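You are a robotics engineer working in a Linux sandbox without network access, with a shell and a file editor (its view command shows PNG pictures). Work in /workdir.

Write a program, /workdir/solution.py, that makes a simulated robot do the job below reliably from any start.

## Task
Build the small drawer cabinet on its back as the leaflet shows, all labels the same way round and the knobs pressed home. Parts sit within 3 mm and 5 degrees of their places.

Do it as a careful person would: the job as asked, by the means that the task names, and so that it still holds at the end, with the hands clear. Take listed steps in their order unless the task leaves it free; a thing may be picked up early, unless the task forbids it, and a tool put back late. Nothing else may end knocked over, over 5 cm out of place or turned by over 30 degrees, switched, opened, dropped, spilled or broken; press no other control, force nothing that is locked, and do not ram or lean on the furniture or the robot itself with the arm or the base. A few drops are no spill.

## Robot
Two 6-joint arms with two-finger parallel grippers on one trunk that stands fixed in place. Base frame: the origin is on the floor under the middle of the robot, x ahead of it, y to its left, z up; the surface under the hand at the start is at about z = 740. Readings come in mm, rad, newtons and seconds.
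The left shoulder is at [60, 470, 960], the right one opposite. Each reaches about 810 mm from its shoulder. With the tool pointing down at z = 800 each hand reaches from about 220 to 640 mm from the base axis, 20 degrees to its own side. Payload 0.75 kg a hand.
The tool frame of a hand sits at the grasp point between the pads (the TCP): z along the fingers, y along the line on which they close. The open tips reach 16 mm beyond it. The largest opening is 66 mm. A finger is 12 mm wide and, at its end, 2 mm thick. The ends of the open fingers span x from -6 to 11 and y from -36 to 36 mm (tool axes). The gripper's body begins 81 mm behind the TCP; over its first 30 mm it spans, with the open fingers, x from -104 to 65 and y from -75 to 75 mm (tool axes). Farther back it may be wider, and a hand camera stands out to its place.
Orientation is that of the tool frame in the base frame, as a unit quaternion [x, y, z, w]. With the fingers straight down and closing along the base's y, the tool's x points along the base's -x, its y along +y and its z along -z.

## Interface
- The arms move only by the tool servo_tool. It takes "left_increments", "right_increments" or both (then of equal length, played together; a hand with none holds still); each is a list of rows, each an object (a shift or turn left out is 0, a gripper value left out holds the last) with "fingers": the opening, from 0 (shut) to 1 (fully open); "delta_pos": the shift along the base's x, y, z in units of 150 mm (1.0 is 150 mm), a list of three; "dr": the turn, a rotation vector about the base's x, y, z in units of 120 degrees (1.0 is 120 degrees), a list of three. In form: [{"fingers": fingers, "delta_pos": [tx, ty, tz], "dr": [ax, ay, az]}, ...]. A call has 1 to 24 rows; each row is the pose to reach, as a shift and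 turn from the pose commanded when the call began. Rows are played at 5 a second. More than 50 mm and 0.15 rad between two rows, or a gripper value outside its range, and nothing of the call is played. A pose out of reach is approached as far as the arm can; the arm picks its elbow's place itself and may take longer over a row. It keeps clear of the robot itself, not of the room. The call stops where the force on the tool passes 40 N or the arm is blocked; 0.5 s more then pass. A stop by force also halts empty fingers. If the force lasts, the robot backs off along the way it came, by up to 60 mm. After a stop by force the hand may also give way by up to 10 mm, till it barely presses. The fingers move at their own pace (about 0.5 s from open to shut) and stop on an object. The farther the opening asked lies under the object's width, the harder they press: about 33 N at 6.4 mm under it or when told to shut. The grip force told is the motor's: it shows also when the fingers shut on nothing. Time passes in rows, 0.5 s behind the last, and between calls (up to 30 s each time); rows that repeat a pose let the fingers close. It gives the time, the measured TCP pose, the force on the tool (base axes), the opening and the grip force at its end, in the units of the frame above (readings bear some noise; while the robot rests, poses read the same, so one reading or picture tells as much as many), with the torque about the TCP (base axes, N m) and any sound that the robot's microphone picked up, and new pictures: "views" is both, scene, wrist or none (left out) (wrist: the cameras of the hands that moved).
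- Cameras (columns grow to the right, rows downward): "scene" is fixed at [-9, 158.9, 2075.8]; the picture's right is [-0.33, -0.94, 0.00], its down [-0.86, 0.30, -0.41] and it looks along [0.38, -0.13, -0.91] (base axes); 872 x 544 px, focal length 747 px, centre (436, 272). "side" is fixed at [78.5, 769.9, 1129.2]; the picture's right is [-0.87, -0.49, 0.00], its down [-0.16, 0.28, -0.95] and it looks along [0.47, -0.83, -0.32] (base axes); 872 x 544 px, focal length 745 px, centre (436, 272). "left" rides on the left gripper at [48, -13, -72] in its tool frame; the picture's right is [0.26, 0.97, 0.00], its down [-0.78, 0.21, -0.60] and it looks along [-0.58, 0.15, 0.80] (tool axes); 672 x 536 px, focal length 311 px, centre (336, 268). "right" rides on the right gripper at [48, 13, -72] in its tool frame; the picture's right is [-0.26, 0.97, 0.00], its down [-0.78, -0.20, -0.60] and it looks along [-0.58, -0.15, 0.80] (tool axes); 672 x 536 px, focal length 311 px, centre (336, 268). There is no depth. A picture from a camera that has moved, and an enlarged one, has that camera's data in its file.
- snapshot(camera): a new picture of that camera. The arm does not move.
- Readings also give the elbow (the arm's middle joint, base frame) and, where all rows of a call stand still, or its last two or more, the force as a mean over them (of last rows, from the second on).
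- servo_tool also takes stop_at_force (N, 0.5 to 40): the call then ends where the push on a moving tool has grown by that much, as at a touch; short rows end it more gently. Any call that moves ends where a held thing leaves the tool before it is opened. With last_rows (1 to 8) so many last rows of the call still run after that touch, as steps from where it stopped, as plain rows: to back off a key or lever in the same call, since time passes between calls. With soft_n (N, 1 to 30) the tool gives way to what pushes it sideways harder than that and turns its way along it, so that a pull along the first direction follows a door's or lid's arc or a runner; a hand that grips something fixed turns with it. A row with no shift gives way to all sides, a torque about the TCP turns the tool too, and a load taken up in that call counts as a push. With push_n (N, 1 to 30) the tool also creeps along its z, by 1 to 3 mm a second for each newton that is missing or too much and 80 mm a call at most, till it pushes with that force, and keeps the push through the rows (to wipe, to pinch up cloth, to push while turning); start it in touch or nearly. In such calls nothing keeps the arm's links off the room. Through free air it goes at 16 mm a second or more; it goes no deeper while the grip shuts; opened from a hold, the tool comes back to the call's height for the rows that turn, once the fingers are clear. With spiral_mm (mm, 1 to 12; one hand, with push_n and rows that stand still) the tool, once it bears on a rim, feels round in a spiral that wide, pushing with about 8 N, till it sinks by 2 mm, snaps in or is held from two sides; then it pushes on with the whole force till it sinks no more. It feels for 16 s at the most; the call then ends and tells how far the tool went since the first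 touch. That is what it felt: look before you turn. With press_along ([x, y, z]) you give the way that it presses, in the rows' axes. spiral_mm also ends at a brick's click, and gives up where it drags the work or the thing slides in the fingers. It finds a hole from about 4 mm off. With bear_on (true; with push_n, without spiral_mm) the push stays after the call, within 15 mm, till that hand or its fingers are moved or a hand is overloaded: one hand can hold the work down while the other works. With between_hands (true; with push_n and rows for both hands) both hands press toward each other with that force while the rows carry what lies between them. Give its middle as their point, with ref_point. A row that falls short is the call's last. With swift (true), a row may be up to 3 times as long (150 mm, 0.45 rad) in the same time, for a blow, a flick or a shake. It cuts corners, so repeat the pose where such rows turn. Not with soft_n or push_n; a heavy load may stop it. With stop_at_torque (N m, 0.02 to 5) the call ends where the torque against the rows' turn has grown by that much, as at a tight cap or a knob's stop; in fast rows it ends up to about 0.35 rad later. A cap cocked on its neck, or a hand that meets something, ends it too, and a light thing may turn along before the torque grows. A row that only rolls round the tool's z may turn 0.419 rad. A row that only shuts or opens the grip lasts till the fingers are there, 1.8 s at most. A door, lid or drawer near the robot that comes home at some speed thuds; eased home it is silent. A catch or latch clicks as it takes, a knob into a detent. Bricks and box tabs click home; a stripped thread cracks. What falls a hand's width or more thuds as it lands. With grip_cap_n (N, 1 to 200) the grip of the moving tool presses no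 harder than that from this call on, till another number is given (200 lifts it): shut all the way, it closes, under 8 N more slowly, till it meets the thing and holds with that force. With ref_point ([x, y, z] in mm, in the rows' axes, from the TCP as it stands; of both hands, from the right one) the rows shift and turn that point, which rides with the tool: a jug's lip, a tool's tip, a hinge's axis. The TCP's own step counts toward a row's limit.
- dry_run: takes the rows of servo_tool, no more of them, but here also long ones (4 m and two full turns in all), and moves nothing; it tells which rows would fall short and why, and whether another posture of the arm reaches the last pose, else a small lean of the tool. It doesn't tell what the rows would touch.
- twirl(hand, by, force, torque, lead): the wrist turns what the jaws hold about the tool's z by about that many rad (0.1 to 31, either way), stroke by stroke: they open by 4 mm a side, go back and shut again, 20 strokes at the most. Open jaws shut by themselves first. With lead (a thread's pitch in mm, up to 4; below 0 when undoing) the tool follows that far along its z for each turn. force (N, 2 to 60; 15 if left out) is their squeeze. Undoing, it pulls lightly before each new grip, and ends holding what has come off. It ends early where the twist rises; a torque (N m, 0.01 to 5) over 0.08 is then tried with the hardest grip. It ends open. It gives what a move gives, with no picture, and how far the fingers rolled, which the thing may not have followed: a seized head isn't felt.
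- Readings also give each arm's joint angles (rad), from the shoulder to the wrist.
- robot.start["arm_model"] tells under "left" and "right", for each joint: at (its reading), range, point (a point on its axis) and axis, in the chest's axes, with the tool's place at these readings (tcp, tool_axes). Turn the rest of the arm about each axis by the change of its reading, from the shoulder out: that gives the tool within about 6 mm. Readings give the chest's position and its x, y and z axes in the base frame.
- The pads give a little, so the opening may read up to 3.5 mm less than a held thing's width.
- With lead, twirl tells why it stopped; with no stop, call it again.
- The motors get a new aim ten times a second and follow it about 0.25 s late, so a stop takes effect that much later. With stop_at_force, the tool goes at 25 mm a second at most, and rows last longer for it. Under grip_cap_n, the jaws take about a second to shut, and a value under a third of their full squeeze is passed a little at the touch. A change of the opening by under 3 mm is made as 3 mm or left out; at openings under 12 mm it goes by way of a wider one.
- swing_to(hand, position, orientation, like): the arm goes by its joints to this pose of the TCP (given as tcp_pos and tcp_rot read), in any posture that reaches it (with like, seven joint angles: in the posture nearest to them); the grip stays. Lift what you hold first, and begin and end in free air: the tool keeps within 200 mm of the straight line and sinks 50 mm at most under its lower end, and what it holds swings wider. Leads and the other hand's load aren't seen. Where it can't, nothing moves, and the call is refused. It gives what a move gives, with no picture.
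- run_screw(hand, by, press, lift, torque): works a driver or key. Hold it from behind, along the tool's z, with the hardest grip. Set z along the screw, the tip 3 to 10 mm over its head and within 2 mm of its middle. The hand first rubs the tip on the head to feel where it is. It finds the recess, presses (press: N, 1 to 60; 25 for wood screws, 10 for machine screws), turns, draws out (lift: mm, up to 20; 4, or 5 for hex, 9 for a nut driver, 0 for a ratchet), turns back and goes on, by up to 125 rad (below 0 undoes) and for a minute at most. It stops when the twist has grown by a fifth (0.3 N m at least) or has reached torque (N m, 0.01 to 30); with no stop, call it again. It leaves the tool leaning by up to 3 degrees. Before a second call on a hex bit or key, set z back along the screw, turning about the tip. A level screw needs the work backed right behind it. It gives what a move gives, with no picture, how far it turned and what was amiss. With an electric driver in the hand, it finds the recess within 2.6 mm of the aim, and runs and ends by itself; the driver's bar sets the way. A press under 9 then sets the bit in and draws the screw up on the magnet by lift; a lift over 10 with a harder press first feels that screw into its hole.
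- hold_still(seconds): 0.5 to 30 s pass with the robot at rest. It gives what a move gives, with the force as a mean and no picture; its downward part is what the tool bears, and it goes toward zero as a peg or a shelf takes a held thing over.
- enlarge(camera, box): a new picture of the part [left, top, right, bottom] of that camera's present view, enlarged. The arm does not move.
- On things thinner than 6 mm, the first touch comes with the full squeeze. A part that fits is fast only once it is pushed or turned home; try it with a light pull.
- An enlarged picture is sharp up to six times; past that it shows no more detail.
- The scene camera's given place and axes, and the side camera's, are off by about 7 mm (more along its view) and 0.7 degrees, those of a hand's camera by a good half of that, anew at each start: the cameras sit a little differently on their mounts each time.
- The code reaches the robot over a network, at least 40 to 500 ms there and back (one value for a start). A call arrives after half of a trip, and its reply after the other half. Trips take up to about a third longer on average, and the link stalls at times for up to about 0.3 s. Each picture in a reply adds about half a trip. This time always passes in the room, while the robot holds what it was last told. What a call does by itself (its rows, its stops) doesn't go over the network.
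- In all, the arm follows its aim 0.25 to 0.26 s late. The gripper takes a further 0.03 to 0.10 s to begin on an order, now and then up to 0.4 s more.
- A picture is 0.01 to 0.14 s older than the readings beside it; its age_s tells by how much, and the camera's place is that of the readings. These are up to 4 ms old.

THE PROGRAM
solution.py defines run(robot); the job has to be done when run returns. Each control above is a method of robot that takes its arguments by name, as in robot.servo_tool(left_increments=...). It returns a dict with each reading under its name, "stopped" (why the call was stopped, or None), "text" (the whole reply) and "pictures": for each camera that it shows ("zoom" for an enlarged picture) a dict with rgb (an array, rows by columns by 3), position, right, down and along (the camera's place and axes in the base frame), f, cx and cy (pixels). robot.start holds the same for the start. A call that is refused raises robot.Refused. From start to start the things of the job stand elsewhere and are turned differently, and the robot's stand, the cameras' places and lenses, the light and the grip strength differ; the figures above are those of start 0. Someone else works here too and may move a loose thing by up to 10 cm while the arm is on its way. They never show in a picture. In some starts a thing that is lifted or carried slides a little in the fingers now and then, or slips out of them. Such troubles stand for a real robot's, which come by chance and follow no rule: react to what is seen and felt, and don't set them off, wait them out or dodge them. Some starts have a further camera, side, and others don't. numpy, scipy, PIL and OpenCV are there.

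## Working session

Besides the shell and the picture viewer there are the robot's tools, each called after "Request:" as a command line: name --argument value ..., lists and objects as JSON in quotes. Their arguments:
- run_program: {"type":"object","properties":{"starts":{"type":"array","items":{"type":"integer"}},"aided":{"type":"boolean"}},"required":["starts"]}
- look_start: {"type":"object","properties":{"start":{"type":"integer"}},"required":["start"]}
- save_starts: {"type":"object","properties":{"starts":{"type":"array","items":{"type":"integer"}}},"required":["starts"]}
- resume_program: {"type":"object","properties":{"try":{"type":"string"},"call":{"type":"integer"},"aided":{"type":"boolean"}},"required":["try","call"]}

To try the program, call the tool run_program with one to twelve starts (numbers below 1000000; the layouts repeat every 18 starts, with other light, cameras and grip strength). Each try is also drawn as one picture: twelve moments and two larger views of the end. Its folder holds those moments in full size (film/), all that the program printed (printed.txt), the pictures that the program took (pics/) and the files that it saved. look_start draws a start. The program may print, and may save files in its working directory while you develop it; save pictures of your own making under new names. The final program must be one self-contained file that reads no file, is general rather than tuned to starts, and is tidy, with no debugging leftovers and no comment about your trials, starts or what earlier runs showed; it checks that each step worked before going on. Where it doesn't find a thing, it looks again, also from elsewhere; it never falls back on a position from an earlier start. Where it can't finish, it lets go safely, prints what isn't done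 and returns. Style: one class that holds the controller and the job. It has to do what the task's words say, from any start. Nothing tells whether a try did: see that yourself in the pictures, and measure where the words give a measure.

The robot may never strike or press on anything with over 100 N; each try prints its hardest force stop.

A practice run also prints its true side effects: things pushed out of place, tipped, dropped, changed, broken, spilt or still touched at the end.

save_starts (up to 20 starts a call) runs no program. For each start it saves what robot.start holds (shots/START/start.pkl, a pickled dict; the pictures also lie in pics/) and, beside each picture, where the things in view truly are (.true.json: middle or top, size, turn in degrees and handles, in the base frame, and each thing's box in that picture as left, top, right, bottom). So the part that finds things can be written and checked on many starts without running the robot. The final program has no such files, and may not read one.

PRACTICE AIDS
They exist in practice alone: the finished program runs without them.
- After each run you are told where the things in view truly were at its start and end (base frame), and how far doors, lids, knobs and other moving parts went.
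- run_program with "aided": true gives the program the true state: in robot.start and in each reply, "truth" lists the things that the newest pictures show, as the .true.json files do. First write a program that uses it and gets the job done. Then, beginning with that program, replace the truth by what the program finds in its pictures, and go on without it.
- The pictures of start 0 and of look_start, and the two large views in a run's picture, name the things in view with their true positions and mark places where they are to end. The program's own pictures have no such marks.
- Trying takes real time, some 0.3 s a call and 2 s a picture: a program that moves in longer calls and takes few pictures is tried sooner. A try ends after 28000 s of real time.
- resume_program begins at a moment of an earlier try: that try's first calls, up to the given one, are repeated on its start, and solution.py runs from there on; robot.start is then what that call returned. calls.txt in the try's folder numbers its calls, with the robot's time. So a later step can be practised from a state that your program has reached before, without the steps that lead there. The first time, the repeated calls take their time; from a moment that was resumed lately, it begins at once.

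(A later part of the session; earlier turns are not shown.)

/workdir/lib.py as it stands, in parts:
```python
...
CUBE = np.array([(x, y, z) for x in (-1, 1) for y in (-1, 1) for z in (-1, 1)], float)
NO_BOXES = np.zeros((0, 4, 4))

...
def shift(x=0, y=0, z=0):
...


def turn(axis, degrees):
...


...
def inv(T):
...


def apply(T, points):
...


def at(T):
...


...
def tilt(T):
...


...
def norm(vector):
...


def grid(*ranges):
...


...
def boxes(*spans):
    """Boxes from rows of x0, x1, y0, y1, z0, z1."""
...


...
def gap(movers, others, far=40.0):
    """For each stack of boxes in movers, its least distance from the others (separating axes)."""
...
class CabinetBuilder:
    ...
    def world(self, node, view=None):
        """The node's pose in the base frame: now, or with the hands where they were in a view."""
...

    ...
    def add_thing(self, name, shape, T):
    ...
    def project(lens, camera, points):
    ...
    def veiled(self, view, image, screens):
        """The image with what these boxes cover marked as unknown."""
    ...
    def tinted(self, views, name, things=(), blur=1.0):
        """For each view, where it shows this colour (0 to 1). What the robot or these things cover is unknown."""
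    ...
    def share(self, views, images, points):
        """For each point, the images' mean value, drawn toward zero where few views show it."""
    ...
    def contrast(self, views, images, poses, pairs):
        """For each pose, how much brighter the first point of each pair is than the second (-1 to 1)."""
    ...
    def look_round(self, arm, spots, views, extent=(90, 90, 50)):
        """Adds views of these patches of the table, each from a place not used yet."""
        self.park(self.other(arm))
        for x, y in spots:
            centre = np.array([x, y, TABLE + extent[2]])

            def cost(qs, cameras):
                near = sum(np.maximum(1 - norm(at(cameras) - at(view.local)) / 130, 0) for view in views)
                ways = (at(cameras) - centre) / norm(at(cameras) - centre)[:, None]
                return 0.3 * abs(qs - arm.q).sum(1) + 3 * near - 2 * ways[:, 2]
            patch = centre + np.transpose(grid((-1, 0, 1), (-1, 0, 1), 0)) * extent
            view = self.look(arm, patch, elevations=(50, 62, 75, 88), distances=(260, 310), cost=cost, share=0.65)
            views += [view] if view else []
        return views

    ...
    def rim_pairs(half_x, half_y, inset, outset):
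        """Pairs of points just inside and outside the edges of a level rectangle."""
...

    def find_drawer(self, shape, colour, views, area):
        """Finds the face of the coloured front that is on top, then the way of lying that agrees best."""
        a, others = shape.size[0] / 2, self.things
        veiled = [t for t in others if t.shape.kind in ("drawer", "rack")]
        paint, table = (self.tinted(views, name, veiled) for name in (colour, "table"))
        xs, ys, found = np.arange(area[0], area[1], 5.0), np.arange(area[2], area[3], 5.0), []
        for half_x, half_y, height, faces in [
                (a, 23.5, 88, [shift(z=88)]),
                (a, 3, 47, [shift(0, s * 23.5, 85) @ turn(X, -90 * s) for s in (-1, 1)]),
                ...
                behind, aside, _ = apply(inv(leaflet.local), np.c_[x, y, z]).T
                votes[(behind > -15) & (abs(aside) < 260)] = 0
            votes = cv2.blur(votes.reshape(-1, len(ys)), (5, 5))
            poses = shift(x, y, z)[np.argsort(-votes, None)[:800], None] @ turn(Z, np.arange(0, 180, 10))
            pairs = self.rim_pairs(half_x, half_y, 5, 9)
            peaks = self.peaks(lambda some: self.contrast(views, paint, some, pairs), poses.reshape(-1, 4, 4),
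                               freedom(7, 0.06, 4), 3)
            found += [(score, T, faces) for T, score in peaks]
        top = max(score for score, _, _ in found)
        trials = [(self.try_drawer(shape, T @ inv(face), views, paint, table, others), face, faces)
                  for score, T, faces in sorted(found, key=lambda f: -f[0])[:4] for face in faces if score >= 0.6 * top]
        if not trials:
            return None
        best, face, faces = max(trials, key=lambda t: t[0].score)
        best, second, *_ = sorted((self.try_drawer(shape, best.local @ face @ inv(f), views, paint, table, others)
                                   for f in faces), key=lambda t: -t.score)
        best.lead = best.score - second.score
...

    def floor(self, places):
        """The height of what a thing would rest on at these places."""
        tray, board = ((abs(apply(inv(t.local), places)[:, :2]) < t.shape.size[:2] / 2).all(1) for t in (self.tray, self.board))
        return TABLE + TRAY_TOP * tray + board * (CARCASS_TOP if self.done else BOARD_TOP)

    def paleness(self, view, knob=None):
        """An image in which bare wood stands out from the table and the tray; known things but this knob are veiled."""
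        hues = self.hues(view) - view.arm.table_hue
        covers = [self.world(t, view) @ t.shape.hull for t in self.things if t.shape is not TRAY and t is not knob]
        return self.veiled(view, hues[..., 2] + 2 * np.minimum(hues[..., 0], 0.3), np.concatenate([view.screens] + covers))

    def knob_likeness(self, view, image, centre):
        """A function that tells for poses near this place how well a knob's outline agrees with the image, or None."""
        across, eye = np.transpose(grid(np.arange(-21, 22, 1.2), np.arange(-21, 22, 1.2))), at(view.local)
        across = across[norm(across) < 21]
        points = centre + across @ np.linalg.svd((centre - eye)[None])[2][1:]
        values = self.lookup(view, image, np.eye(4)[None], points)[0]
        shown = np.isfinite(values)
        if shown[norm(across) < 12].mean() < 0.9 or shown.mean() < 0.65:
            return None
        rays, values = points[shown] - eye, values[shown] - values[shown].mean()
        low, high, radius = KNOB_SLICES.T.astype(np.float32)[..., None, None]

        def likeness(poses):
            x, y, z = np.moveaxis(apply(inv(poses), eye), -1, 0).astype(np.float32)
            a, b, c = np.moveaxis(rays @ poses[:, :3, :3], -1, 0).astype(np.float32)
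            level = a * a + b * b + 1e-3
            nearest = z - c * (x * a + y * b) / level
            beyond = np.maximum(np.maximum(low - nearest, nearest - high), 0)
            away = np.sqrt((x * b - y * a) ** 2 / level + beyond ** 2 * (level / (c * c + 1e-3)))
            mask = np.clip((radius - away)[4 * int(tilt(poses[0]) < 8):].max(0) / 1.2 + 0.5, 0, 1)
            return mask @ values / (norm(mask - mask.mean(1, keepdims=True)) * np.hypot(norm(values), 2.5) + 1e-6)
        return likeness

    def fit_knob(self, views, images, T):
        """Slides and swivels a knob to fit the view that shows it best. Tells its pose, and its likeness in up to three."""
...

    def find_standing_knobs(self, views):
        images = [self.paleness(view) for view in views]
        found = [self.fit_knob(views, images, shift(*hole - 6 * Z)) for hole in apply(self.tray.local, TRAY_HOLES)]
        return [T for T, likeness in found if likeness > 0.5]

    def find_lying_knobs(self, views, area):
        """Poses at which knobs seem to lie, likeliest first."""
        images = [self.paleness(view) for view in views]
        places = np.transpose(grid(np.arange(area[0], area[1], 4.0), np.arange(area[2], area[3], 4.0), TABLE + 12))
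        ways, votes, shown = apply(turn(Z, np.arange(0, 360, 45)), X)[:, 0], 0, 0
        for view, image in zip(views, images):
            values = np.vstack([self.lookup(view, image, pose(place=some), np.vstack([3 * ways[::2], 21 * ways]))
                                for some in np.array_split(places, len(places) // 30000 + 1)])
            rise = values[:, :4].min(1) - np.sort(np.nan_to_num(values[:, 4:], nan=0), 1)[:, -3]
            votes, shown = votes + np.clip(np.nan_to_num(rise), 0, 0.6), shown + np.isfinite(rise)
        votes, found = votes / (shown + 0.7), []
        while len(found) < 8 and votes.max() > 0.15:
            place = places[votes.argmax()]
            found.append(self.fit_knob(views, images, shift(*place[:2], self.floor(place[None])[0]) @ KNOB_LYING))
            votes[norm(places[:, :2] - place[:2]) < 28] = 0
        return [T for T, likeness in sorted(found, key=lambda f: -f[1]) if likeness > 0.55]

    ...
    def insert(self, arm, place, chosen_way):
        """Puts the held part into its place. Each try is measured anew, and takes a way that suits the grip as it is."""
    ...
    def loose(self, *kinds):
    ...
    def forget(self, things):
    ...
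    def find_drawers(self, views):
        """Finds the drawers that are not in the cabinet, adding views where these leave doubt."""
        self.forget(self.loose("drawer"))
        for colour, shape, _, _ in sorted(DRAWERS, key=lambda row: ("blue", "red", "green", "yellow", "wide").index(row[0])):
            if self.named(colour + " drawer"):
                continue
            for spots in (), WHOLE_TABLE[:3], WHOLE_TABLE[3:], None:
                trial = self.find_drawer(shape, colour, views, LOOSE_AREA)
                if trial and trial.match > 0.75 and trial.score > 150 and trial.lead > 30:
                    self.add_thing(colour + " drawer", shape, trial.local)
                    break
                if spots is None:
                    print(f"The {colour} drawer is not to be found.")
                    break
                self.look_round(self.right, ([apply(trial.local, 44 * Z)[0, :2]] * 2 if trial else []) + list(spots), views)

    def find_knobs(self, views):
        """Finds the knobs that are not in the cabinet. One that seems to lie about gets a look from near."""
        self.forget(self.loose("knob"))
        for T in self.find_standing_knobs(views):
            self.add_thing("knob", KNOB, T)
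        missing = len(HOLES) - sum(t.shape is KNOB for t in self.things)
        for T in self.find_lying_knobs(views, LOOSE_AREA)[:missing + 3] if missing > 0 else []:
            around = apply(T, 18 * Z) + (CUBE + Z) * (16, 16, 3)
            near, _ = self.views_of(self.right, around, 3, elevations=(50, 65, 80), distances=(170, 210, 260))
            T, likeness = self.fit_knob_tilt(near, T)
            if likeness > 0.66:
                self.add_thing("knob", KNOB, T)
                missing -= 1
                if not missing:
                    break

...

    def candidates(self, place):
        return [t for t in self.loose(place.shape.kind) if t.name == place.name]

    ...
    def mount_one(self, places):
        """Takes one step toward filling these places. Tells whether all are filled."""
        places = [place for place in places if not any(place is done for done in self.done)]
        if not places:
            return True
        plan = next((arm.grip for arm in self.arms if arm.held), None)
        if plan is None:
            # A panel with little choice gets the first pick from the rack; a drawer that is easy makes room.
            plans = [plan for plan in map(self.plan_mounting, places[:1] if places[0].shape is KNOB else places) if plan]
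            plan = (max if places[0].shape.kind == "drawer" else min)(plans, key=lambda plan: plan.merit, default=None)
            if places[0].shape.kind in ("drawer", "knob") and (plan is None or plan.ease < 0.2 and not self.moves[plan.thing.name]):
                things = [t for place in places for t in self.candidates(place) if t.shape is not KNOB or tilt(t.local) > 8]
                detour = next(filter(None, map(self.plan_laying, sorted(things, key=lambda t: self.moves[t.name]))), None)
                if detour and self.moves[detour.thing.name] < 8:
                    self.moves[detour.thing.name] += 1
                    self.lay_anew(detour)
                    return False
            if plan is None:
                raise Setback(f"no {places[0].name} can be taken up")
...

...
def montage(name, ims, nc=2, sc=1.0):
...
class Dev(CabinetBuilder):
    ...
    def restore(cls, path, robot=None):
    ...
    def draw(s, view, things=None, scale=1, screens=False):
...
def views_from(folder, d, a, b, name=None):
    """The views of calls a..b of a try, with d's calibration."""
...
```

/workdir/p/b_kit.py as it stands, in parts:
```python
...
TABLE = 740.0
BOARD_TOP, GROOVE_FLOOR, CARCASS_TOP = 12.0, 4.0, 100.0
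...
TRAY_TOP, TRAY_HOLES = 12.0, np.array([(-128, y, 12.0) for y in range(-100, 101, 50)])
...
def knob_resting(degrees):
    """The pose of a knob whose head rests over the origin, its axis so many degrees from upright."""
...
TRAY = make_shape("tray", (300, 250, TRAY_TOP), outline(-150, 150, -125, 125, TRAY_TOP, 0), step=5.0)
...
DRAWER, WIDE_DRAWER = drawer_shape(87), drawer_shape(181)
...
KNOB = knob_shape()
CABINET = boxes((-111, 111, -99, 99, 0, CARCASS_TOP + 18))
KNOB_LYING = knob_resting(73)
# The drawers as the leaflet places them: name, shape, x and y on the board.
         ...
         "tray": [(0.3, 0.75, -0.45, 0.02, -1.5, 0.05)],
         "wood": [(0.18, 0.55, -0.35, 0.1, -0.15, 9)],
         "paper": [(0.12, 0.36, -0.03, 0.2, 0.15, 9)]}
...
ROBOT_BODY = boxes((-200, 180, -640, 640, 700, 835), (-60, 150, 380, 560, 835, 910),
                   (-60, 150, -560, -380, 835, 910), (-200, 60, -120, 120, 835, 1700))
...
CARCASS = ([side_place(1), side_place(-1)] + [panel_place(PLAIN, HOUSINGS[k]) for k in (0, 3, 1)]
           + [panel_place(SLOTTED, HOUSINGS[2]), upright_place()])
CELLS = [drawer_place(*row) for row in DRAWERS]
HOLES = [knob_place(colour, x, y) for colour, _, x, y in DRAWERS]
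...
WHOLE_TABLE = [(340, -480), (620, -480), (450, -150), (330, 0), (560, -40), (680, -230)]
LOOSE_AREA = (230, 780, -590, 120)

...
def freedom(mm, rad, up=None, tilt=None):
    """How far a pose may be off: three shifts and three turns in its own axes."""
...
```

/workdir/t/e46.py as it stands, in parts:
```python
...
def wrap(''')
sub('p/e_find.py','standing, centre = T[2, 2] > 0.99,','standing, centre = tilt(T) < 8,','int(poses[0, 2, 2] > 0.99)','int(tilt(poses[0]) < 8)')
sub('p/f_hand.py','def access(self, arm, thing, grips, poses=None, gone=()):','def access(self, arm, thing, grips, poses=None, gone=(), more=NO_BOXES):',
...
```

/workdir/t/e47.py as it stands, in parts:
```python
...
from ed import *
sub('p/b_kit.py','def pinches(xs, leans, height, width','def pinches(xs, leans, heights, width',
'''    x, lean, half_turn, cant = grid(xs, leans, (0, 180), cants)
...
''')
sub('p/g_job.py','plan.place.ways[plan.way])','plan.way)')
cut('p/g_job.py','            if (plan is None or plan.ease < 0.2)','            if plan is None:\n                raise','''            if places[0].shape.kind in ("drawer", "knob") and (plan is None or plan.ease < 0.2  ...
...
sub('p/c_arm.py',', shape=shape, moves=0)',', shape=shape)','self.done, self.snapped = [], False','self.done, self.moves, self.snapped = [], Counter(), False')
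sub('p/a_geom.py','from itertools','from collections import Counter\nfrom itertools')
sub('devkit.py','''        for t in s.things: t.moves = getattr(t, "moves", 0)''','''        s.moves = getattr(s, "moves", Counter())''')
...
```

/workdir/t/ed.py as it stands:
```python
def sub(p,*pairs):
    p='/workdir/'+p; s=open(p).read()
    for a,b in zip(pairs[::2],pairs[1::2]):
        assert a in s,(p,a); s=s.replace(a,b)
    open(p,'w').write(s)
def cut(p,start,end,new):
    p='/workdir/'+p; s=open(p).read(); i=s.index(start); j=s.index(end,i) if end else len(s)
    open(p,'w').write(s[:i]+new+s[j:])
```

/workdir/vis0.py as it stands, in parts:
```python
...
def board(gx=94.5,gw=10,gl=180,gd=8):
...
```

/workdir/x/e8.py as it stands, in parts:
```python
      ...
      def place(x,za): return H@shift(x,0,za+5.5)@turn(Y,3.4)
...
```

View /workdir/v/a.png

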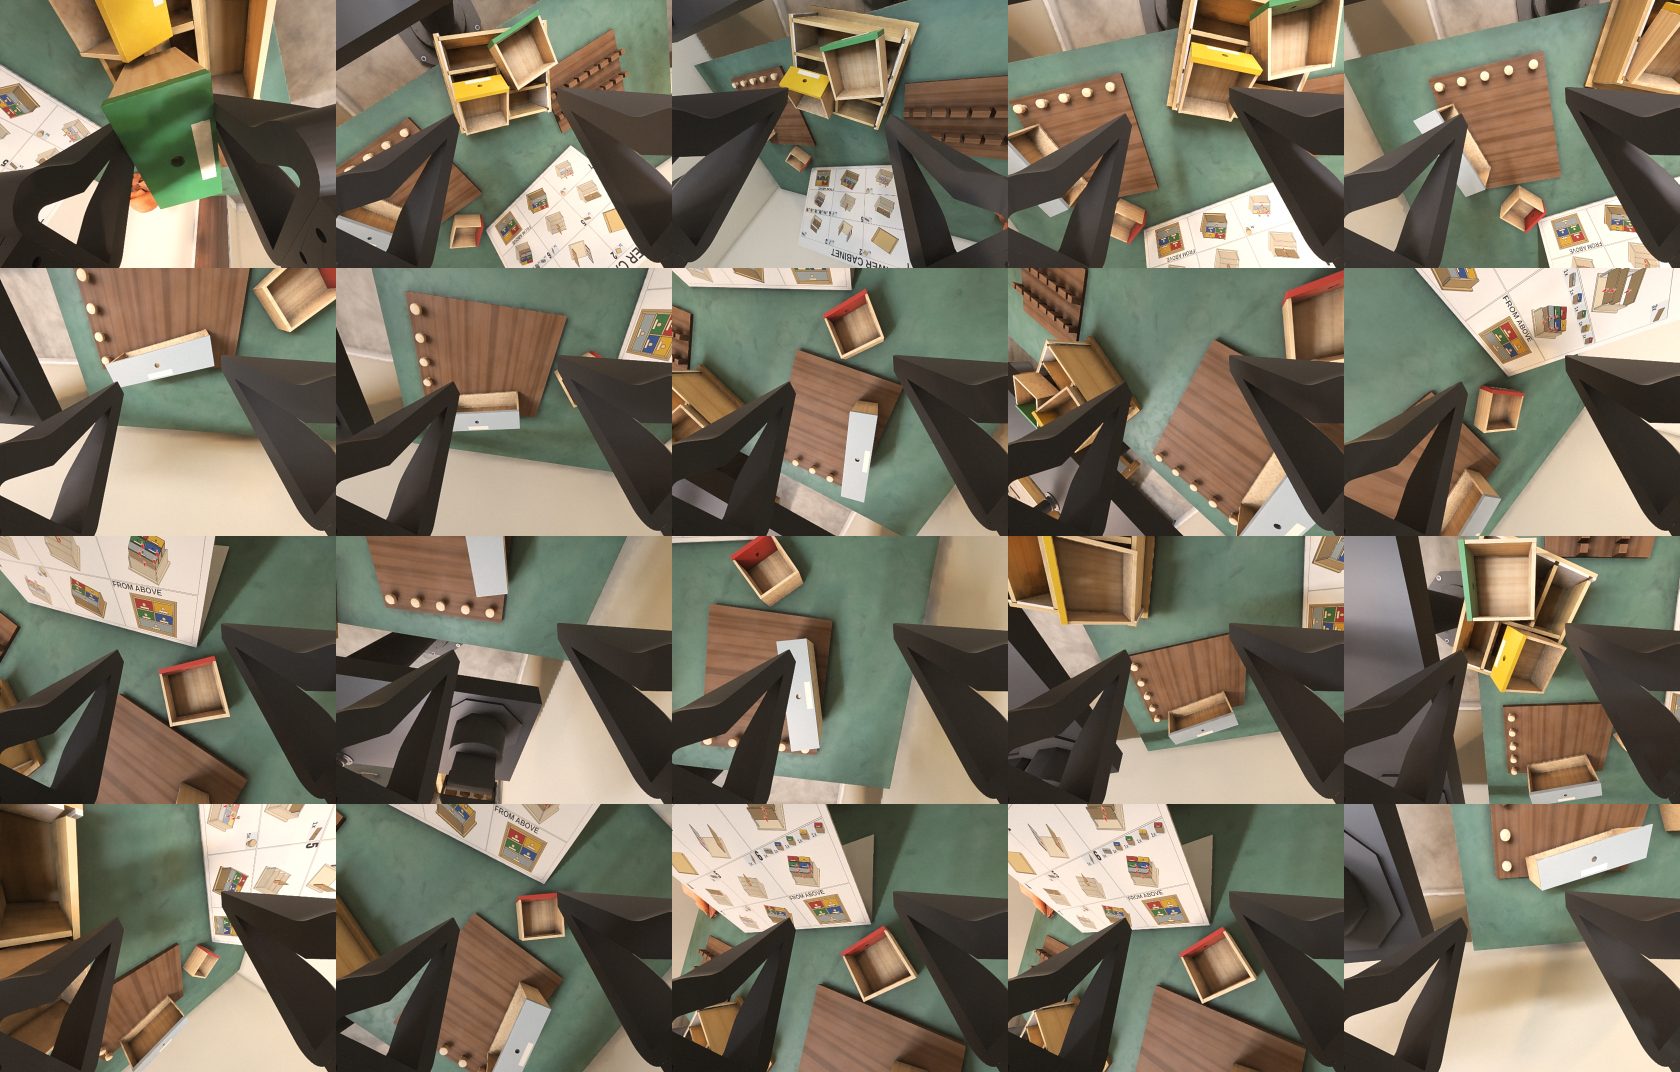

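```bash
cd /workdir && grep -n "" runs/046_start7/log.txt | sed -n '135,215p' | cut -c1-170; ls runs/046_start7/*.pkl | tr '\n' ' '
```

```text
135:[598 t=1502] set down [ 437. -300.  752.] [0. 0. 1.]
136:[604 t=1520] CK 11 done
137:[604 t=1520] take green drawer right merit 4.8 lean 0 [ 437. -300.  752.] for -
138:[606 t=1526]   refit drawer True 0.97 [ 2.5  0.3 -0.8 -0.1 -0.1  0.1]
139:[609 t=1533]   taken: open 46.5 moved [ 2.8 -0.1 -1.2 -0.1 -0.1  0. ]
140:[611 t=1535] set down [ 437. -300.  752.] [0. 0. 1.]
141:[616 t=1546] CK 11 done
142:[616 t=1546] take green drawer right merit 4.8 lean 0 [ 437. -300.  752.] for -
143:[619 t=1559]   refit drawer True 1.0 [ 2.7  1.4 -1.  -0.1 -0.3 -0.3]
144:[623 t=1566]   taken: open 46.5 moved [ 2.7  1.2 -1.4 -0.2 -0.3 -0.2]
145:[625 t=1568] set down [ 437. -315.  752.] [0. 0. 1.]
146:[630 t=1583] CK 11 done
147:[630 t=1583] take green drawer right merit 4.8 lean 0 [ 437. -315.  752.] for -
148:[633 t=1595]   refit drawer True 0.98 [-0.4  0.6 -1.2 -0.   0.1 -0.1]
149:[636 t=1601]   taken: open 46.5 moved [-1.1  2.4 -1.4  0.2  0.4 -0.1]
150:[637] STOPPED stopped in row 7 (right hand): the held thing left the tool; the commanded pose is now the measured one
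151:[637 t=1604] CK RECOVER
152:[654 t=1628] loose: gre(437,-324,1.0) kno(330,-400,1.0) kno(332,-350,1.0) kno(332,-300,1.0) kno(333,-199,1.0)
153:[654 t=1628] CK 11 done
154:[654 t=1628] take green drawer right merit 4.8 lean 0 [ 437. -324.  751.] for -
155:[657 t=1649]   refit drawer True 1.0 [ 0.  -0.4  0.1 -0.   0.1  0.1]
156:[660 t=1656]   taken: open 46.5 moved [-0.1 -0.3 -0.  -0.   0.1  0.1]
157:[662 t=1658] set down [ 437. -300.  752.] [0. 0. 1.]
158:[667 t=1670] CK 11 done
159:[667 t=1670] take green drawer right merit 4.8 lean 0 [ 437. -300.  752.] for -
160:[669 t=1677]   refit drawer True 0.72 [-3.7 -0.1  2.2 -0.   1.5  0.2]
161:[672 t=1683]   taken: open 46.5 moved [-3.4  0.3  1.9  0.1  1.4  0.3]
162:[674 t=1686] set down [ 437. -300.  752.] [0. 0. 1.]
163:[679 t=1698] CK 11 done
164:[679 t=1698] take green drawer right merit 4.8 lean 0 [ 437. -300.  752.] for -
165:[681 t=1705]   refit drawer True 0.99 [-7.5 -1.5 -0.9  0.1  0.1 -0.4]
166:[684 t=1711]   taken: open 46.5 moved [-7.6 -2.4 -1.3  0.1  0.1 -0.5]
167:[686 t=1714] set down [ 437. -300.  752.] [0. 0. 1.]
168:[691 t=1726] CK 11 done
169:[691 t=1726] take green drawer right merit 4.8 lean 0 [ 437. -300.  752.] for -
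170:[694 t=1739]   refit drawer False 0.59 [0. 0. 0. 0. 0. 0.]
171:[694 t=1739]   taken: open 65.5 moved [0. 0. 0. 0. 0. 0.]
172:[694 t=1739] CK RECOVER
173:[710 t=1770]   refit knob False 0.0 [0. 0. 0. 0. 0. 0.]
174:[710 t=1770] loose: gre(454,-303,1.0) kno(333,-399,1.0) kno(333,-349,1.0) kno(333,-299,1.0) kno(333,-198,1.0)
175:[710 t=1770] CK 11 done
176:[710 t=1770] take green drawer right merit 4.8 lean 13 [ 454. -303.  761.] for -
177:[712 t=1778]   refit drawer True 0.98 [-0.2 -0.4 -0.7 -0.1 -0.  -0. ]
178:[715 t=1784]   taken: open 46.5 moved [-0.1 -1.  -1.2 -0.2 -0.  -0.1]
179:[717 t=1787] set down [ 437. -315.  752.] [0. 0. 1.]
180:[722 t=1801] CK 11 done
181:[722 t=1801] take green drawer right merit 4.8 lean 0 [ 437. -315.  752.] for -
182:[724 t=1808]   refit drawer True 1.0 [-3.5  1.4 -0.7 -0.   0.6  0.1]
183:[729 t=1816]   taken: open 46.5 moved [-3.9  0.5 -1.3 -0.1  0.6  0.3]
184:[731 t=1819] set down [ 437. -300.  752.] [0. 0. 1.]
185:[736 t=1833] CK 11 done
186:[736 t=1833] take green drawer right merit 4.8 lean 0 [ 437. -300.  752.] for -
187:[739 t=1846]   refit drawer True 1.0 [ 0.9 -0.1 -1.1 -0.1 -0.   0.3]
188:[742 t=1852]   taken: open 46.5 moved [ 0.9 -0.5 -1.5 -0.2 -0.   0.3]
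189:[744 t=1855] set down [ 437. -300.  752.] [0. 0. 1.]
190:[749 t=1866] CK 11 done
191:[749 t=1866] take green drawer right merit 4.8 lean 0 [ 437. -300.  752.] for -
192:[751 t=1873]   refit drawer True 1.0 [ 1.3  0.3 -1.1 -0.1 -0.2  0.1]
193:[754 t=1879]   taken: open 46.5 moved [ 1.6  0.2 -1.4 -0.1 -0.3  0.1]
194:[756 t=1882] set down [ 437. -300.  752.] [0. 0. 1.]
195:[762 t=1899] CK 11 done
196:[762 t=1899] take green drawer right merit 0.2 lean 10 [ 437. -300.  752.] for [-47.   0.  12.]
197:[765 t=1907]   refit drawer True 0.99 [-0.7 -1.  -0.7  0.  -0.  -0.1]
198:[768 t=1913]   taken: open 46.2 moved [-1.  -2.2 -1.1 -0.1  0.  -0.4]
199:[773 t=1926]   watch: board [ 0.2 -0.7 -2.1 -0.2 -0.3 -0.4] held [ 0.7 -0.1  0.5  0.3 -0.2  0.2] 0.95 97
200:[781 t=1953]   lead_in False [-4.5 -6.9 87.6 -0.5  1.   0.3]
201:[785 t=1960]   watch: board [-0.9  0.  -0.3 -0.  -0.1  0.1] held [ 0.5  0.1 -0.1  0.1 -0.4 -0. ] 0.95 97
202:[795 t=1992]   lead_in True [-1.6 -1.1 15.2 -0.2  0.4  0.2]
203:[799 t=1998]   misplaced 4.2 1.0 134 [ 0.3  0.3  4.1 -0.   0.   0.1]
204:[805 t=2005]   misplaced 1.4 0.85 582 [-0.3  0.7  0.5  0.5 -0.4  0. ]
205:[805 t=2005] CK 12 done
206:[805 t=2005] take knob right merit 1.9 lean 15 [ 333. -198.  746.] for [  0. -54.  94.]
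207:[808 t=2016]   refit knob True 0.72 [-0.2  1.2  0.   0.   0.   0. ]
208:[814 t=2026]   taken: open 17.5 moved [-2.6  0.7  0.1 -0.2  0.3  0.1]
209:[826 t=2047]   watch: board [-0.2  0.5 -0.8  0.4  0.1  0.3] held [ 0.6  0.6  1.4 -1.3  1.9 -0. ] 0.22 292
210:[836 t=2074]   lead_in False [ 3.5  0.7  4.6  0.3 -0.2 -0.3]
211:[847 t=2093]   watch: board [-0.   0.3  0.1  0.  -0.1 -0.1] held [-0.5 -1.7  1.8  6.5  1.2 -0. ] 0.76 241
212:[856 t=2117]   lead_in True [ 0.5  0.9  1.6  0.2 -0.1 -0. ]
213:[865 t=2135]   press True
214:[865 t=2135] CK 13 done
215:[865 t=2135] take knob right merit 1.5 lean 30 [ 333. -299.  746.] for [-47.   0.  94.]
runs/046_start7/ck_0050.pkl runs/046_start7/ck_0074.pkl runs/046_start7/ck_0089.pkl runs/046_start7/ck_0103.pkl runs/046_start7/ck_0137.pkl runs/046_start7/ck_0168.pkl runs/046_start7/ck_0244.pkl runs/046_start7/ck_0279.pkl runs/046_start7/ck_0300.pkl runs/046_start7/ck_0332.pkl runs/046_start7/ck_0366.pkl runs/046_start7/ck_0402.pkl runs/046_start7/ck_0429.pkl runs/046_start7/ck_0456.pkl runs/046_start7/ck_0483.pkl runs/046_start7/ck_0498.pkl runs/046_start7/ck_0510.pkl runs/046_start7/ck_0535.pkl runs/046_start7/ck_0548.pkl runs/046_start7/ck_0561.pkl runs/046_start7/ck_0573.pkl runs/046_start7/ck_0591.pkl runs/046_start7/ck_0604.pkl runs/046_start7/ck_0616.pkl runs/046_start7/ck_0630.pkl runs/046_start7/ck_0637.pkl runs/046_start7/ck_0654.pkl runs/046_start7/ck_0667.pkl runs/046_start7/ck_0679.pkl runs/046_start7/ck_0691.pkl runs/046_start7/ck_0694.pkl runs/046_start7/ck_0710.pkl runs/046_start7/ck_0722.pkl runs/046_start7/ck_0736.pkl runs/046_start7/ck_0749.pkl runs/046_start7/ck_0762.pkl runs/046_start7/ck_0805.pkl runs/046_start7/ck_0865.pkl runs/046_start7/ck_0905.pkl runs/046_start7/ck_1001.pkl runs/046_start7/ck_1024.pkl runs/046_start7/ck_1046.pkl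 runs/046_start7/ck_1095.pkl runs/046_start7/ck_1110.pkl runs/046_start7/ck_1132.pkl runs/046_start7/ck_1154.pkl runs/046_start7/log.pkl 
```

```bash
cd /workdir && sed -n '215,290p' runs/046_start7/log.txt | cut -c1-170; python - <<'E'
from lib import *
d=Dev.restore('runs/046_start7/ck_1024.pkl')
V=[v for v in views_from('runs/046_start7',d,1001,1200) if v.zoom<1.1]
V=[v for v in V if (abs(d.project(v.lens,v.local,apply(d.board.local,100*Z))[0]-(336,268))<(336,268)).all()]
print([v.n for v in V])
montage('v/a.png',[v.rgb for v in V[:12]],4,0.6)
E
```

```text
[865 t=2135] take knob right merit 1.5 lean 30 [ 333. -299.  746.] for [-47.   0.  94.]
[868 t=2144]   refit knob True 0.78 [0.5 0.7 0.  0.  0.  0. ]
[872 t=2151]   taken: open 16.5 moved [ 0.2  0.1 -0.1 -0.1 -0.   0.2]
[884 t=2175]   watch: board [ 1.1  0.7 -0.2 -0.3 -0.   0.2] held [-0.9  1.6  1.3  0.8  0.3 -0. ] 0.79 254
[893 t=2199]   lead_in True [-0.4  0.1  2.2 -0.2 -0.1 -0.1]
[905 t=2222]   press True
[905 t=2222] CK 14 done
[905 t=2222] take knob right merit 2.0 lean 0 [ 333. -349.  746.] for [47.  0. 94.]
[907 t=2227]   refit knob True 0.76 [-0.5 -0.3  0.   0.   0.   0. ]
[911 t=2235]   taken: open 16.5 moved [-0.4 -0.5 -0.3 -0.2 -0.2  0. ]
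[923 t=2255]   watch: board [-1.2 -1.   0.2 -0.1  0.  -0.5] held [-0.2 -0.7 -0.7 -0.2 -0.2  0. ] 0.95 193
[931 t=2277]   lead_in False [-2.2 -0.6  5.3  0.3 -0.   0.3]
[944 t=2302]   watch: board [-1.6 -0.9  1.4  0.   0.   0.1] held [ 1.6  1.8 -2.2  3.1 -4.1 -0. ] 0.61 194
[953 t=2330]   lead_in False [-2.  -2.4  4.5  0.1  0.2  0.4]
[965 t=2351]   watch: board [-0.2  0.1  0.3 -0.   0.   0.2] held [ 1.6  1.5  0.3  1.8 -0.9  0. ] 0.32 193
[975 t=2381]   lead_in True [-4.4 -2.6 -0.8  0.1  0.1  0.1]
[990] STOPPED stopped in row 4 (right hand): the force on the tool passed its limit at 40 N (the readings are from after the stop); the commanded pose is now the measured
[994 t=2412]   misplaced inf 0.44 100 [-3.   1.3 -0.4 -0.  -0.7  0. ]
[1001 t=2420]   misplaced inf 0.32 320 [ 0.8 -0.8 -1.4  0.   0.1  0. ]
[1001 t=2420]   press False
[1001 t=2420] CK RECOVER
[1018 t=2452]   refit knob False 0.0 [0. 0. 0. 0. 0. 0.]
[1021 t=2462]   refit knob False 0.46 [0. 0. 0. 0. 0. 0.]
[1024 t=2474]   refit knob False 0.4 [0. 0. 0. 0. 0. 0.]
[1024 t=2474] loose: kno(331,-400,1.0)
[1024 t=2474] CK 14 done
[1024 t=2474] take knob right merit 2.0 lean 15 [ 331. -400.  746.] for [47.  0. 94.]
[1027 t=2485]   refit knob True 0.73 [0.4 0.2 0.  0.  0.  0. ]
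[1030 t=2491]   taken: open 16.5 moved [ 0.6  0.3 -0.4  0.1 -0.1 -0.1]
[1042 t=2513]   watch: board [-0.7 -1.2  0.4  0.1 -0.1 -0.1] held [ 0.5  1.4  0.7  0.5 -0.2  0. ] 0.83 205
[1046 t=2522] CK RECOVER
[1059 t=2549]   watch: board [-0.2 -0.2  0.  -0.  -0.1  0. ] held [-2.2 -1.5  1.1  6.  -2.1  0. ] 0.29 270
[1072 t=2576]   lead_in True [ 3.7  4.  -5.9  0.6 -0.6 -0.1]
[1089 t=2609]   misplaced 4.1 0.62 100 [-0.8  0.9 -3.9 -0.   0.   0. ]
[1095 t=2616]   misplaced 5.3 0.63 324 [-1.1  0.4 -5.2  0.   0.7 -0. ]
[1095 t=2616]   press False
[1095 t=2616] CK RECOVER
[1110 t=2644] loose:
[1110 t=2644] CK 14 done
[1110 t=2644] CK RECOVER
[1127 t=2678]   refit knob False 0.4 [0. 0. 0. 0. 0. 0.]
[1130 t=2687]   refit knob False 0.48 [0. 0. 0. 0. 0. 0.]
[1132 t=2689]   refit knob False 0.46 [0. 0. 0. 0. 0. 0.]
[1132 t=2689] loose:
[1132 t=2689] CK 14 done
[1132 t=2689] CK RECOVER
[1149 t=2722]   refit knob False 0.41 [0. 0. 0. 0. 0. 0.]
[1151 t=2727]   refit knob False 0.43 [0. 0. 0. 0. 0. 0.]
[1154 t=2738]   refit knob False 0.46 [0. 0. 0. 0. 0. 0.]
[1154 t=2738] loose:
[1154 t=2738] CK 14 done
[1003, 1015, 1024, 1035, 1038, 1041, 1052, 1055, 1058, 1089, 1091, 1094, 1097, 1100, 1112, 1124, 1134, 1146, 1151]
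```

View /workdir/v/a.png

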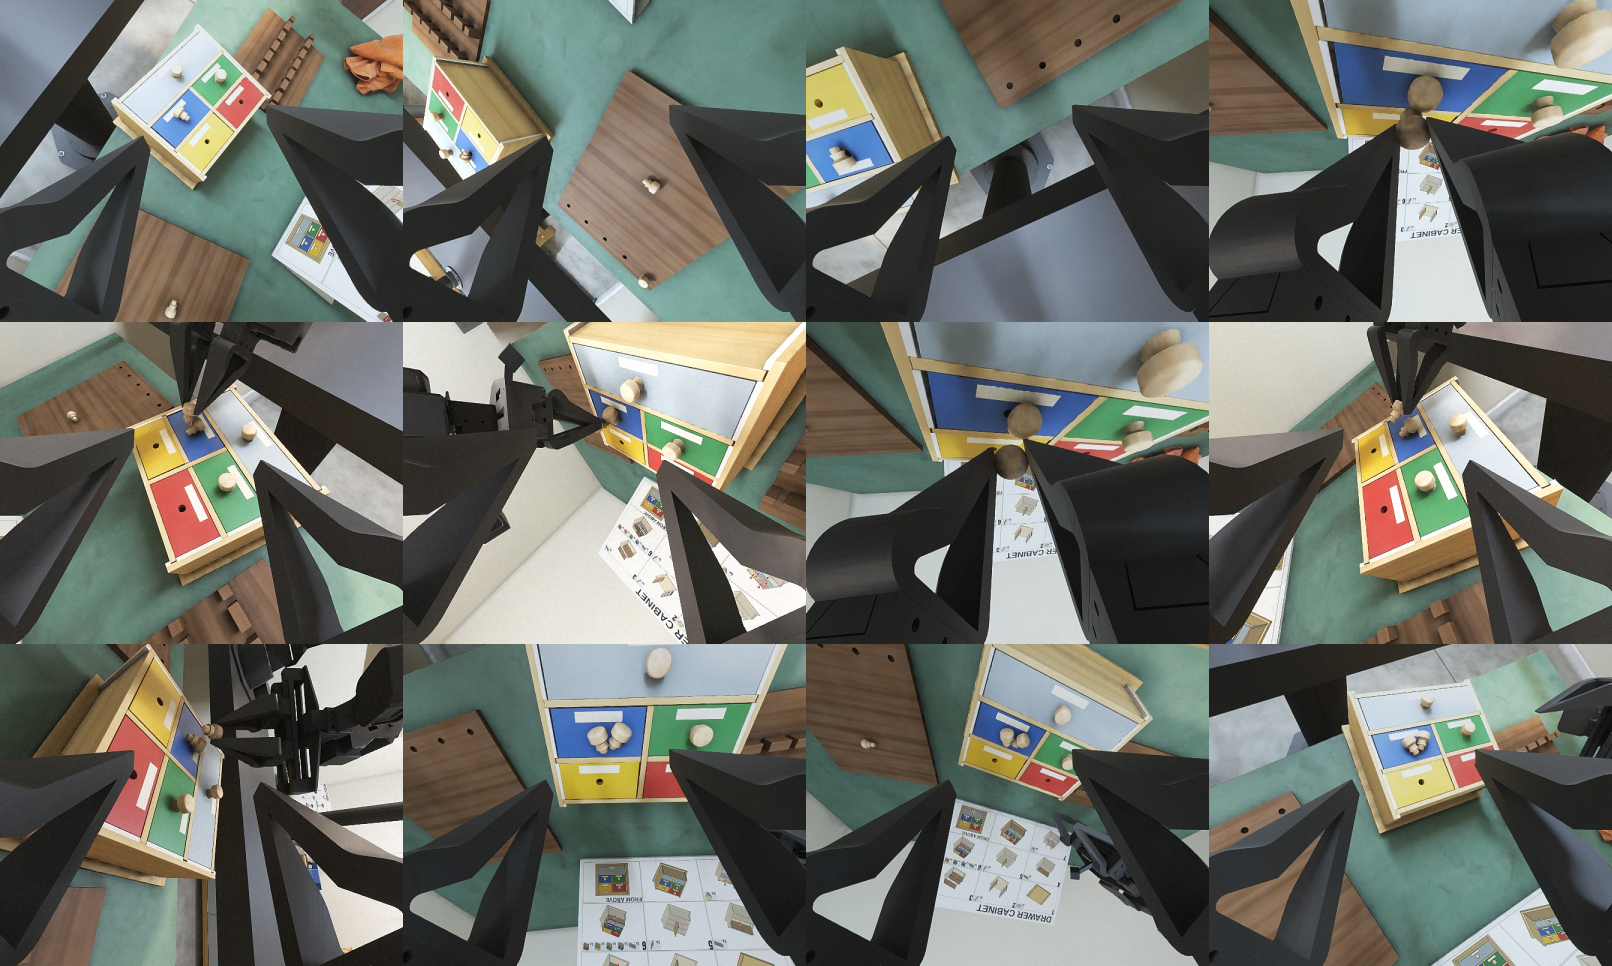

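```bash
cd /workdir && cp -r p /tmp/p_047 && python - <<'E'
import sys; sys.path.insert(0,'t')
from ed import *
# ---- finders
sub('p/e_find.py','centre = np.array([x, y, TABLE + extent[2]])','centre = np.array([x, y, self.floor(np.array([(x, y, 0)]))[0] + extent[2]])')
cut('p/e_find.py','    def find_drawer(self','        top = max(score','''    def drawer_tops(self, size, height):
        """Where a face of this size may be on top of a drawer this high: ranges of z, x and y, and how it may be tilted."""
        x0, x1, y0, y1 = LOOSE_AREA
        regions = [(TABLE + height + np.array([0, TRAY_TOP]), np.arange(x0, x1, 5.0), np.arange(y0, y1, 5.0), np.eye(4)[None])]
        if len(self.done) >= len(CARCASS):
            way, lean = grid(range(0, 360, 45), (20, 40, 60) if min(size) > 3 else ())
            x, y = at(self.board.local)[:2, None] + np.arange(-140, 141, 5.0)
            regions.append((TABLE + CARCASS_TOP + np.linspace(0, height, 9), x, y,
                            np.concatenate([np.eye(4)[None], turn(Z, way) @ turn(Y, lean) @ turn(Z, -way)])))
        return regions

    def find_drawer(self, shape, colour, views):
        """Finds the face of the coloured front that is on top, then the way of lying that agrees best."""
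        a, others, found = shape.size[0] / 2, self.things, []
        paint, table = (self.tinted(views, name, self.loose("drawer", "rack")) for name in (colour, "table"))
        taken = np.concatenate([ROBOT_BODY] + [self.world(t) @ t.shape.hull for t in others if t.shape.kind == "drawer"])
        for size, height, faces in [((a, 23.5), 88, [shift(z=88)]),
                                    ((a, 3), 47, [shift(0, s * 23.5, 85) @ turn(X, -90 * s) for s in (-1, 1)]),
                                    ((3, 23.5), 2 * a, [shift(s * a, 0, 85) @ turn(Y, 90 * s) for s in (-1, 1)])]:
            faces, pairs = [face @ turn(Z, angle) for face in faces for angle in (0, 180)], self.rim_pairs(*size, 5, 9)
            for zs, xs, ys, tilts in self.drawer_tops(size, height):
                z, x, y = grid(zs, xs, ys)
                votes = self.share(views, paint, np.c_[x, y, z])
                for leaflet in self.loose("leaflet"):
                    behind, aside, _ = apply(inv(leaflet.local), np.c_[x, y, z]).T
                    votes[(behind > -15) & (abs(aside) < 260)] = 0
                best = np.argsort(-cv2.blur(votes.reshape(-1, len(ys)), (5, 5)), None)[:max(800 // len(tilts), 80)]
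                poses = shift(x, y, z)[best, None, None] @ tilts[:, None] @ turn(Z, np.arange(0, 180, 10))
                peaks = self.peaks(lambda some: self.contrast(views, paint, some, pairs), poses.reshape(-1, 4, 4),
                                   freedom(7, 0.06, 4), 3)
                found += [(score, T, faces) for T, score in peaks if gap(T @ shift(z=-3) @ SPECK[None], taken)[0] > 0]
''')
sub('p/e_find.py','top = max(score for score, _, _ in found)','top = max((score for score, _, _ in found), default=0)')
cut('p/e_find.py','    def floor(self','    def knob_likeness','''    def floor(self, places):
        """The height of what a thing would rest on at these places."""
        heights = np.full(len(places), TABLE)
        for thing, top in (self.tray, TRAY_TOP), (self.board, CARCASS_TOP if self.done else BOARD_TOP):
            if thing:
                heights[(abs(apply(inv(thing.local), places)[:, :2]) < thing.shape.size[:2] / 2).all(1)] = TABLE + top
        return heights

    def paleness(self, view, knob=None):
        """An image in which bare wood stands out from what it lies on; known things but this knob are veiled."""
        hues = self.hues(view) - view.arm.table_hue
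        others = [t for t in self.things if t.shape is not TRAY and t is not knob]
        covers = [self.world(t, view) @ t.shape.hull for t in others]
        image = self.veiled(view, hues[..., 2] + 2 * np.minimum(hues[..., 0], 0.3), np.concatenate([view.screens] + covers))
        if len(self.done) < len(CARCASS + CELLS):
            return image
        on_fronts = np.isnan(self.veiled(view, hues[..., 0], self.board.local @ FRONTS))
        return np.where(on_fronts, self.tinted([view], "knob", [t for t in others if t.shape is KNOB])[0], image)

''')
cut('p/e_find.py','    def find_standing_knobs','        ways, votes, shown =','''    def find_standing_knobs(self, views):
        """Poses of the knobs that stand in the tray's holes, or loosely in the drawers'."""
        images = [self.paleness(view) for view in views]
        homes = [place.ways[0].home for place in self.unfilled(HOLES) if not self.unfilled(CELLS)]
        holes = list(apply(self.tray.local, TRAY_HOLES - 6 * Z)) + [at(self.board.local @ home) for home in homes]
        found = [self.fit_knob(views, images, shift(*hole)) for hole in holes]
        return [T for (T, likeness), hole in zip(found, holes)
                if likeness > 0.5 and (hole[2] < TABLE + 50 or likeness > 0.7 and norm(at(T) - hole) < 2.5)]

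    def find_lying_knobs(self, views):
        """Poses at which knobs seem to lie, likeliest first."""
        images = [self.paleness(view) for view in views]
        places = np.transpose(grid(np.arange(*LOOSE_AREA[:2], 4.0), np.arange(*LOOSE_AREA[2:], 4.0), 0))
        places[:, 2] = self.floor(places) + 8
''')
sub('p/e_find.py','shift(*place[:2], self.floor(place[None])[0]) @ KNOB_LYING','shift(*place - 8 * Z) @ KNOB_LYING')
sub('p/b_kit.py','KNOB_LYING = knob_resting(73)','FRONTS = boxes((-100, 100, -89, 89, CARCASS_TOP, CARCASS_TOP + 18))\nKNOB_LYING = knob_resting(73)',
 '"wood": [(0.18, 0.55, -0.35, 0.1, -0.15, 9)],','"knob": [(0.18, 0.55, -0.35, 0.1, -9, 9)],',
 'LOOSE_AREA = (230, 780, -590, 120)','LOOSE_AREA = (200, 780, -590, 200)')
sub('p/a_geom.py','NO_BOXES = np.zeros((0, 4, 4))','NO_BOXES, SPECK = np.zeros((0, 4, 4)), np.eye(4)[None]')
sub('p/g_job.py','self.find_drawer(shape, colour, views, LOOSE_AREA)','self.find_drawer(shape, colour, views)','self.find_lying_knobs(views, LOOSE_AREA)','self.find_lying_knobs(views)',
'''    def candidates(self, place):''','''    def unfilled(self, places):
        return [place for place in places if not any(place is done for done in self.done)]

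    def candidates(self, place):''',
'        places = [place for place in places if not any(place is done for done in self.done)]\n        if not places:','        places = self.unfilled(places)\n        if not places:')
E
grep -n '"wood"' p/*.py; ./mk.sh x/full.py; cat > t/stray.py <<'E'
import sys; sys.path.insert(0,'/workdir')
from lib import *
d=Dev.restore('runs/047_start32/ck_0634.pkl')
V=[v for v in views_from('runs/047_start32',d,565,634,'right') if v.zoom<1.1]
V=[v for v in V if v.n in (568,573,575,577,579,581,583,585,599,601)]
d.forget(d.loose('drawer'))
for c,shape in ('red',DRAWER),('green',DRAWER),('yellow',DRAWER),('wide',WIDE_DRAWER),('blue',DRAWER):
    t0=time.time(); t=d.find_drawer(shape,c,V)
    if t: print(c,apply(t.local,44*Z).round(),tilt(t.local).round(),round(t.match,2),round(t.score),round(t.lead),round(time.time()-t0))
    if t and t.score>150: d.add_thing(c+' drawer',shape,t.local)
montage('v/a.png',[d.draw(v,d.loose('drawer')) for v in V if v.n in (568,573,601,599)],2,1)
E
python t/stray.py
```

```text
Traceback (most recent call last):
  File "/workdir/t/stray.py", line 8, in <module>
    t0=time.time(); t=d.find_drawer(shape,c,V)
                      ~~~~~~~~~~~~~^^^^^^^^^^^
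  File "/workdir/lib.py", line 1249, in find_drawer
    votes = self.share(views, paint, np.c_[x, y, z])
  File "/workdir/lib.py", line 991, in share
    values = np.array([self.lookup(v, image, pose(place=points), np.zeros(3)[None])[:, 0] for v, image in zip(views, images)])
                       ~~~~~~~~~~~^^^^^^^^^^^^^^^^^^^^^^^^^^^^^^^^^^^^^^^^^^^^^^^^^
  File "/workdir/lib.py", line 1000, in lookup
    return cv2.remap(image, rays[:, 0] / depth, rays[:, 1] / depth, cv2.INTER_NEAREST, borderValue=np.nan)
           ~~~~~~~~~^^^^^^^^^^^^^^^^^^^^^^^^^^^^^^^^^^^^^^^^^^^^^^^^^^^^^^^^^^^^^^^^^^^^^^^^^^^^^^^^^^^^^^
cv2.error: OpenCV(4.12.0) /io/opencv/modules/imgproc/src/imgwarp.cpp:1713: error: (-215:Assertion failed) dst.cols < SHRT_MAX && dst.rows < SHRT_MAX && src.cols < SHRT_MAX && src.rows < SHRT_MAX in function 'remap'
```

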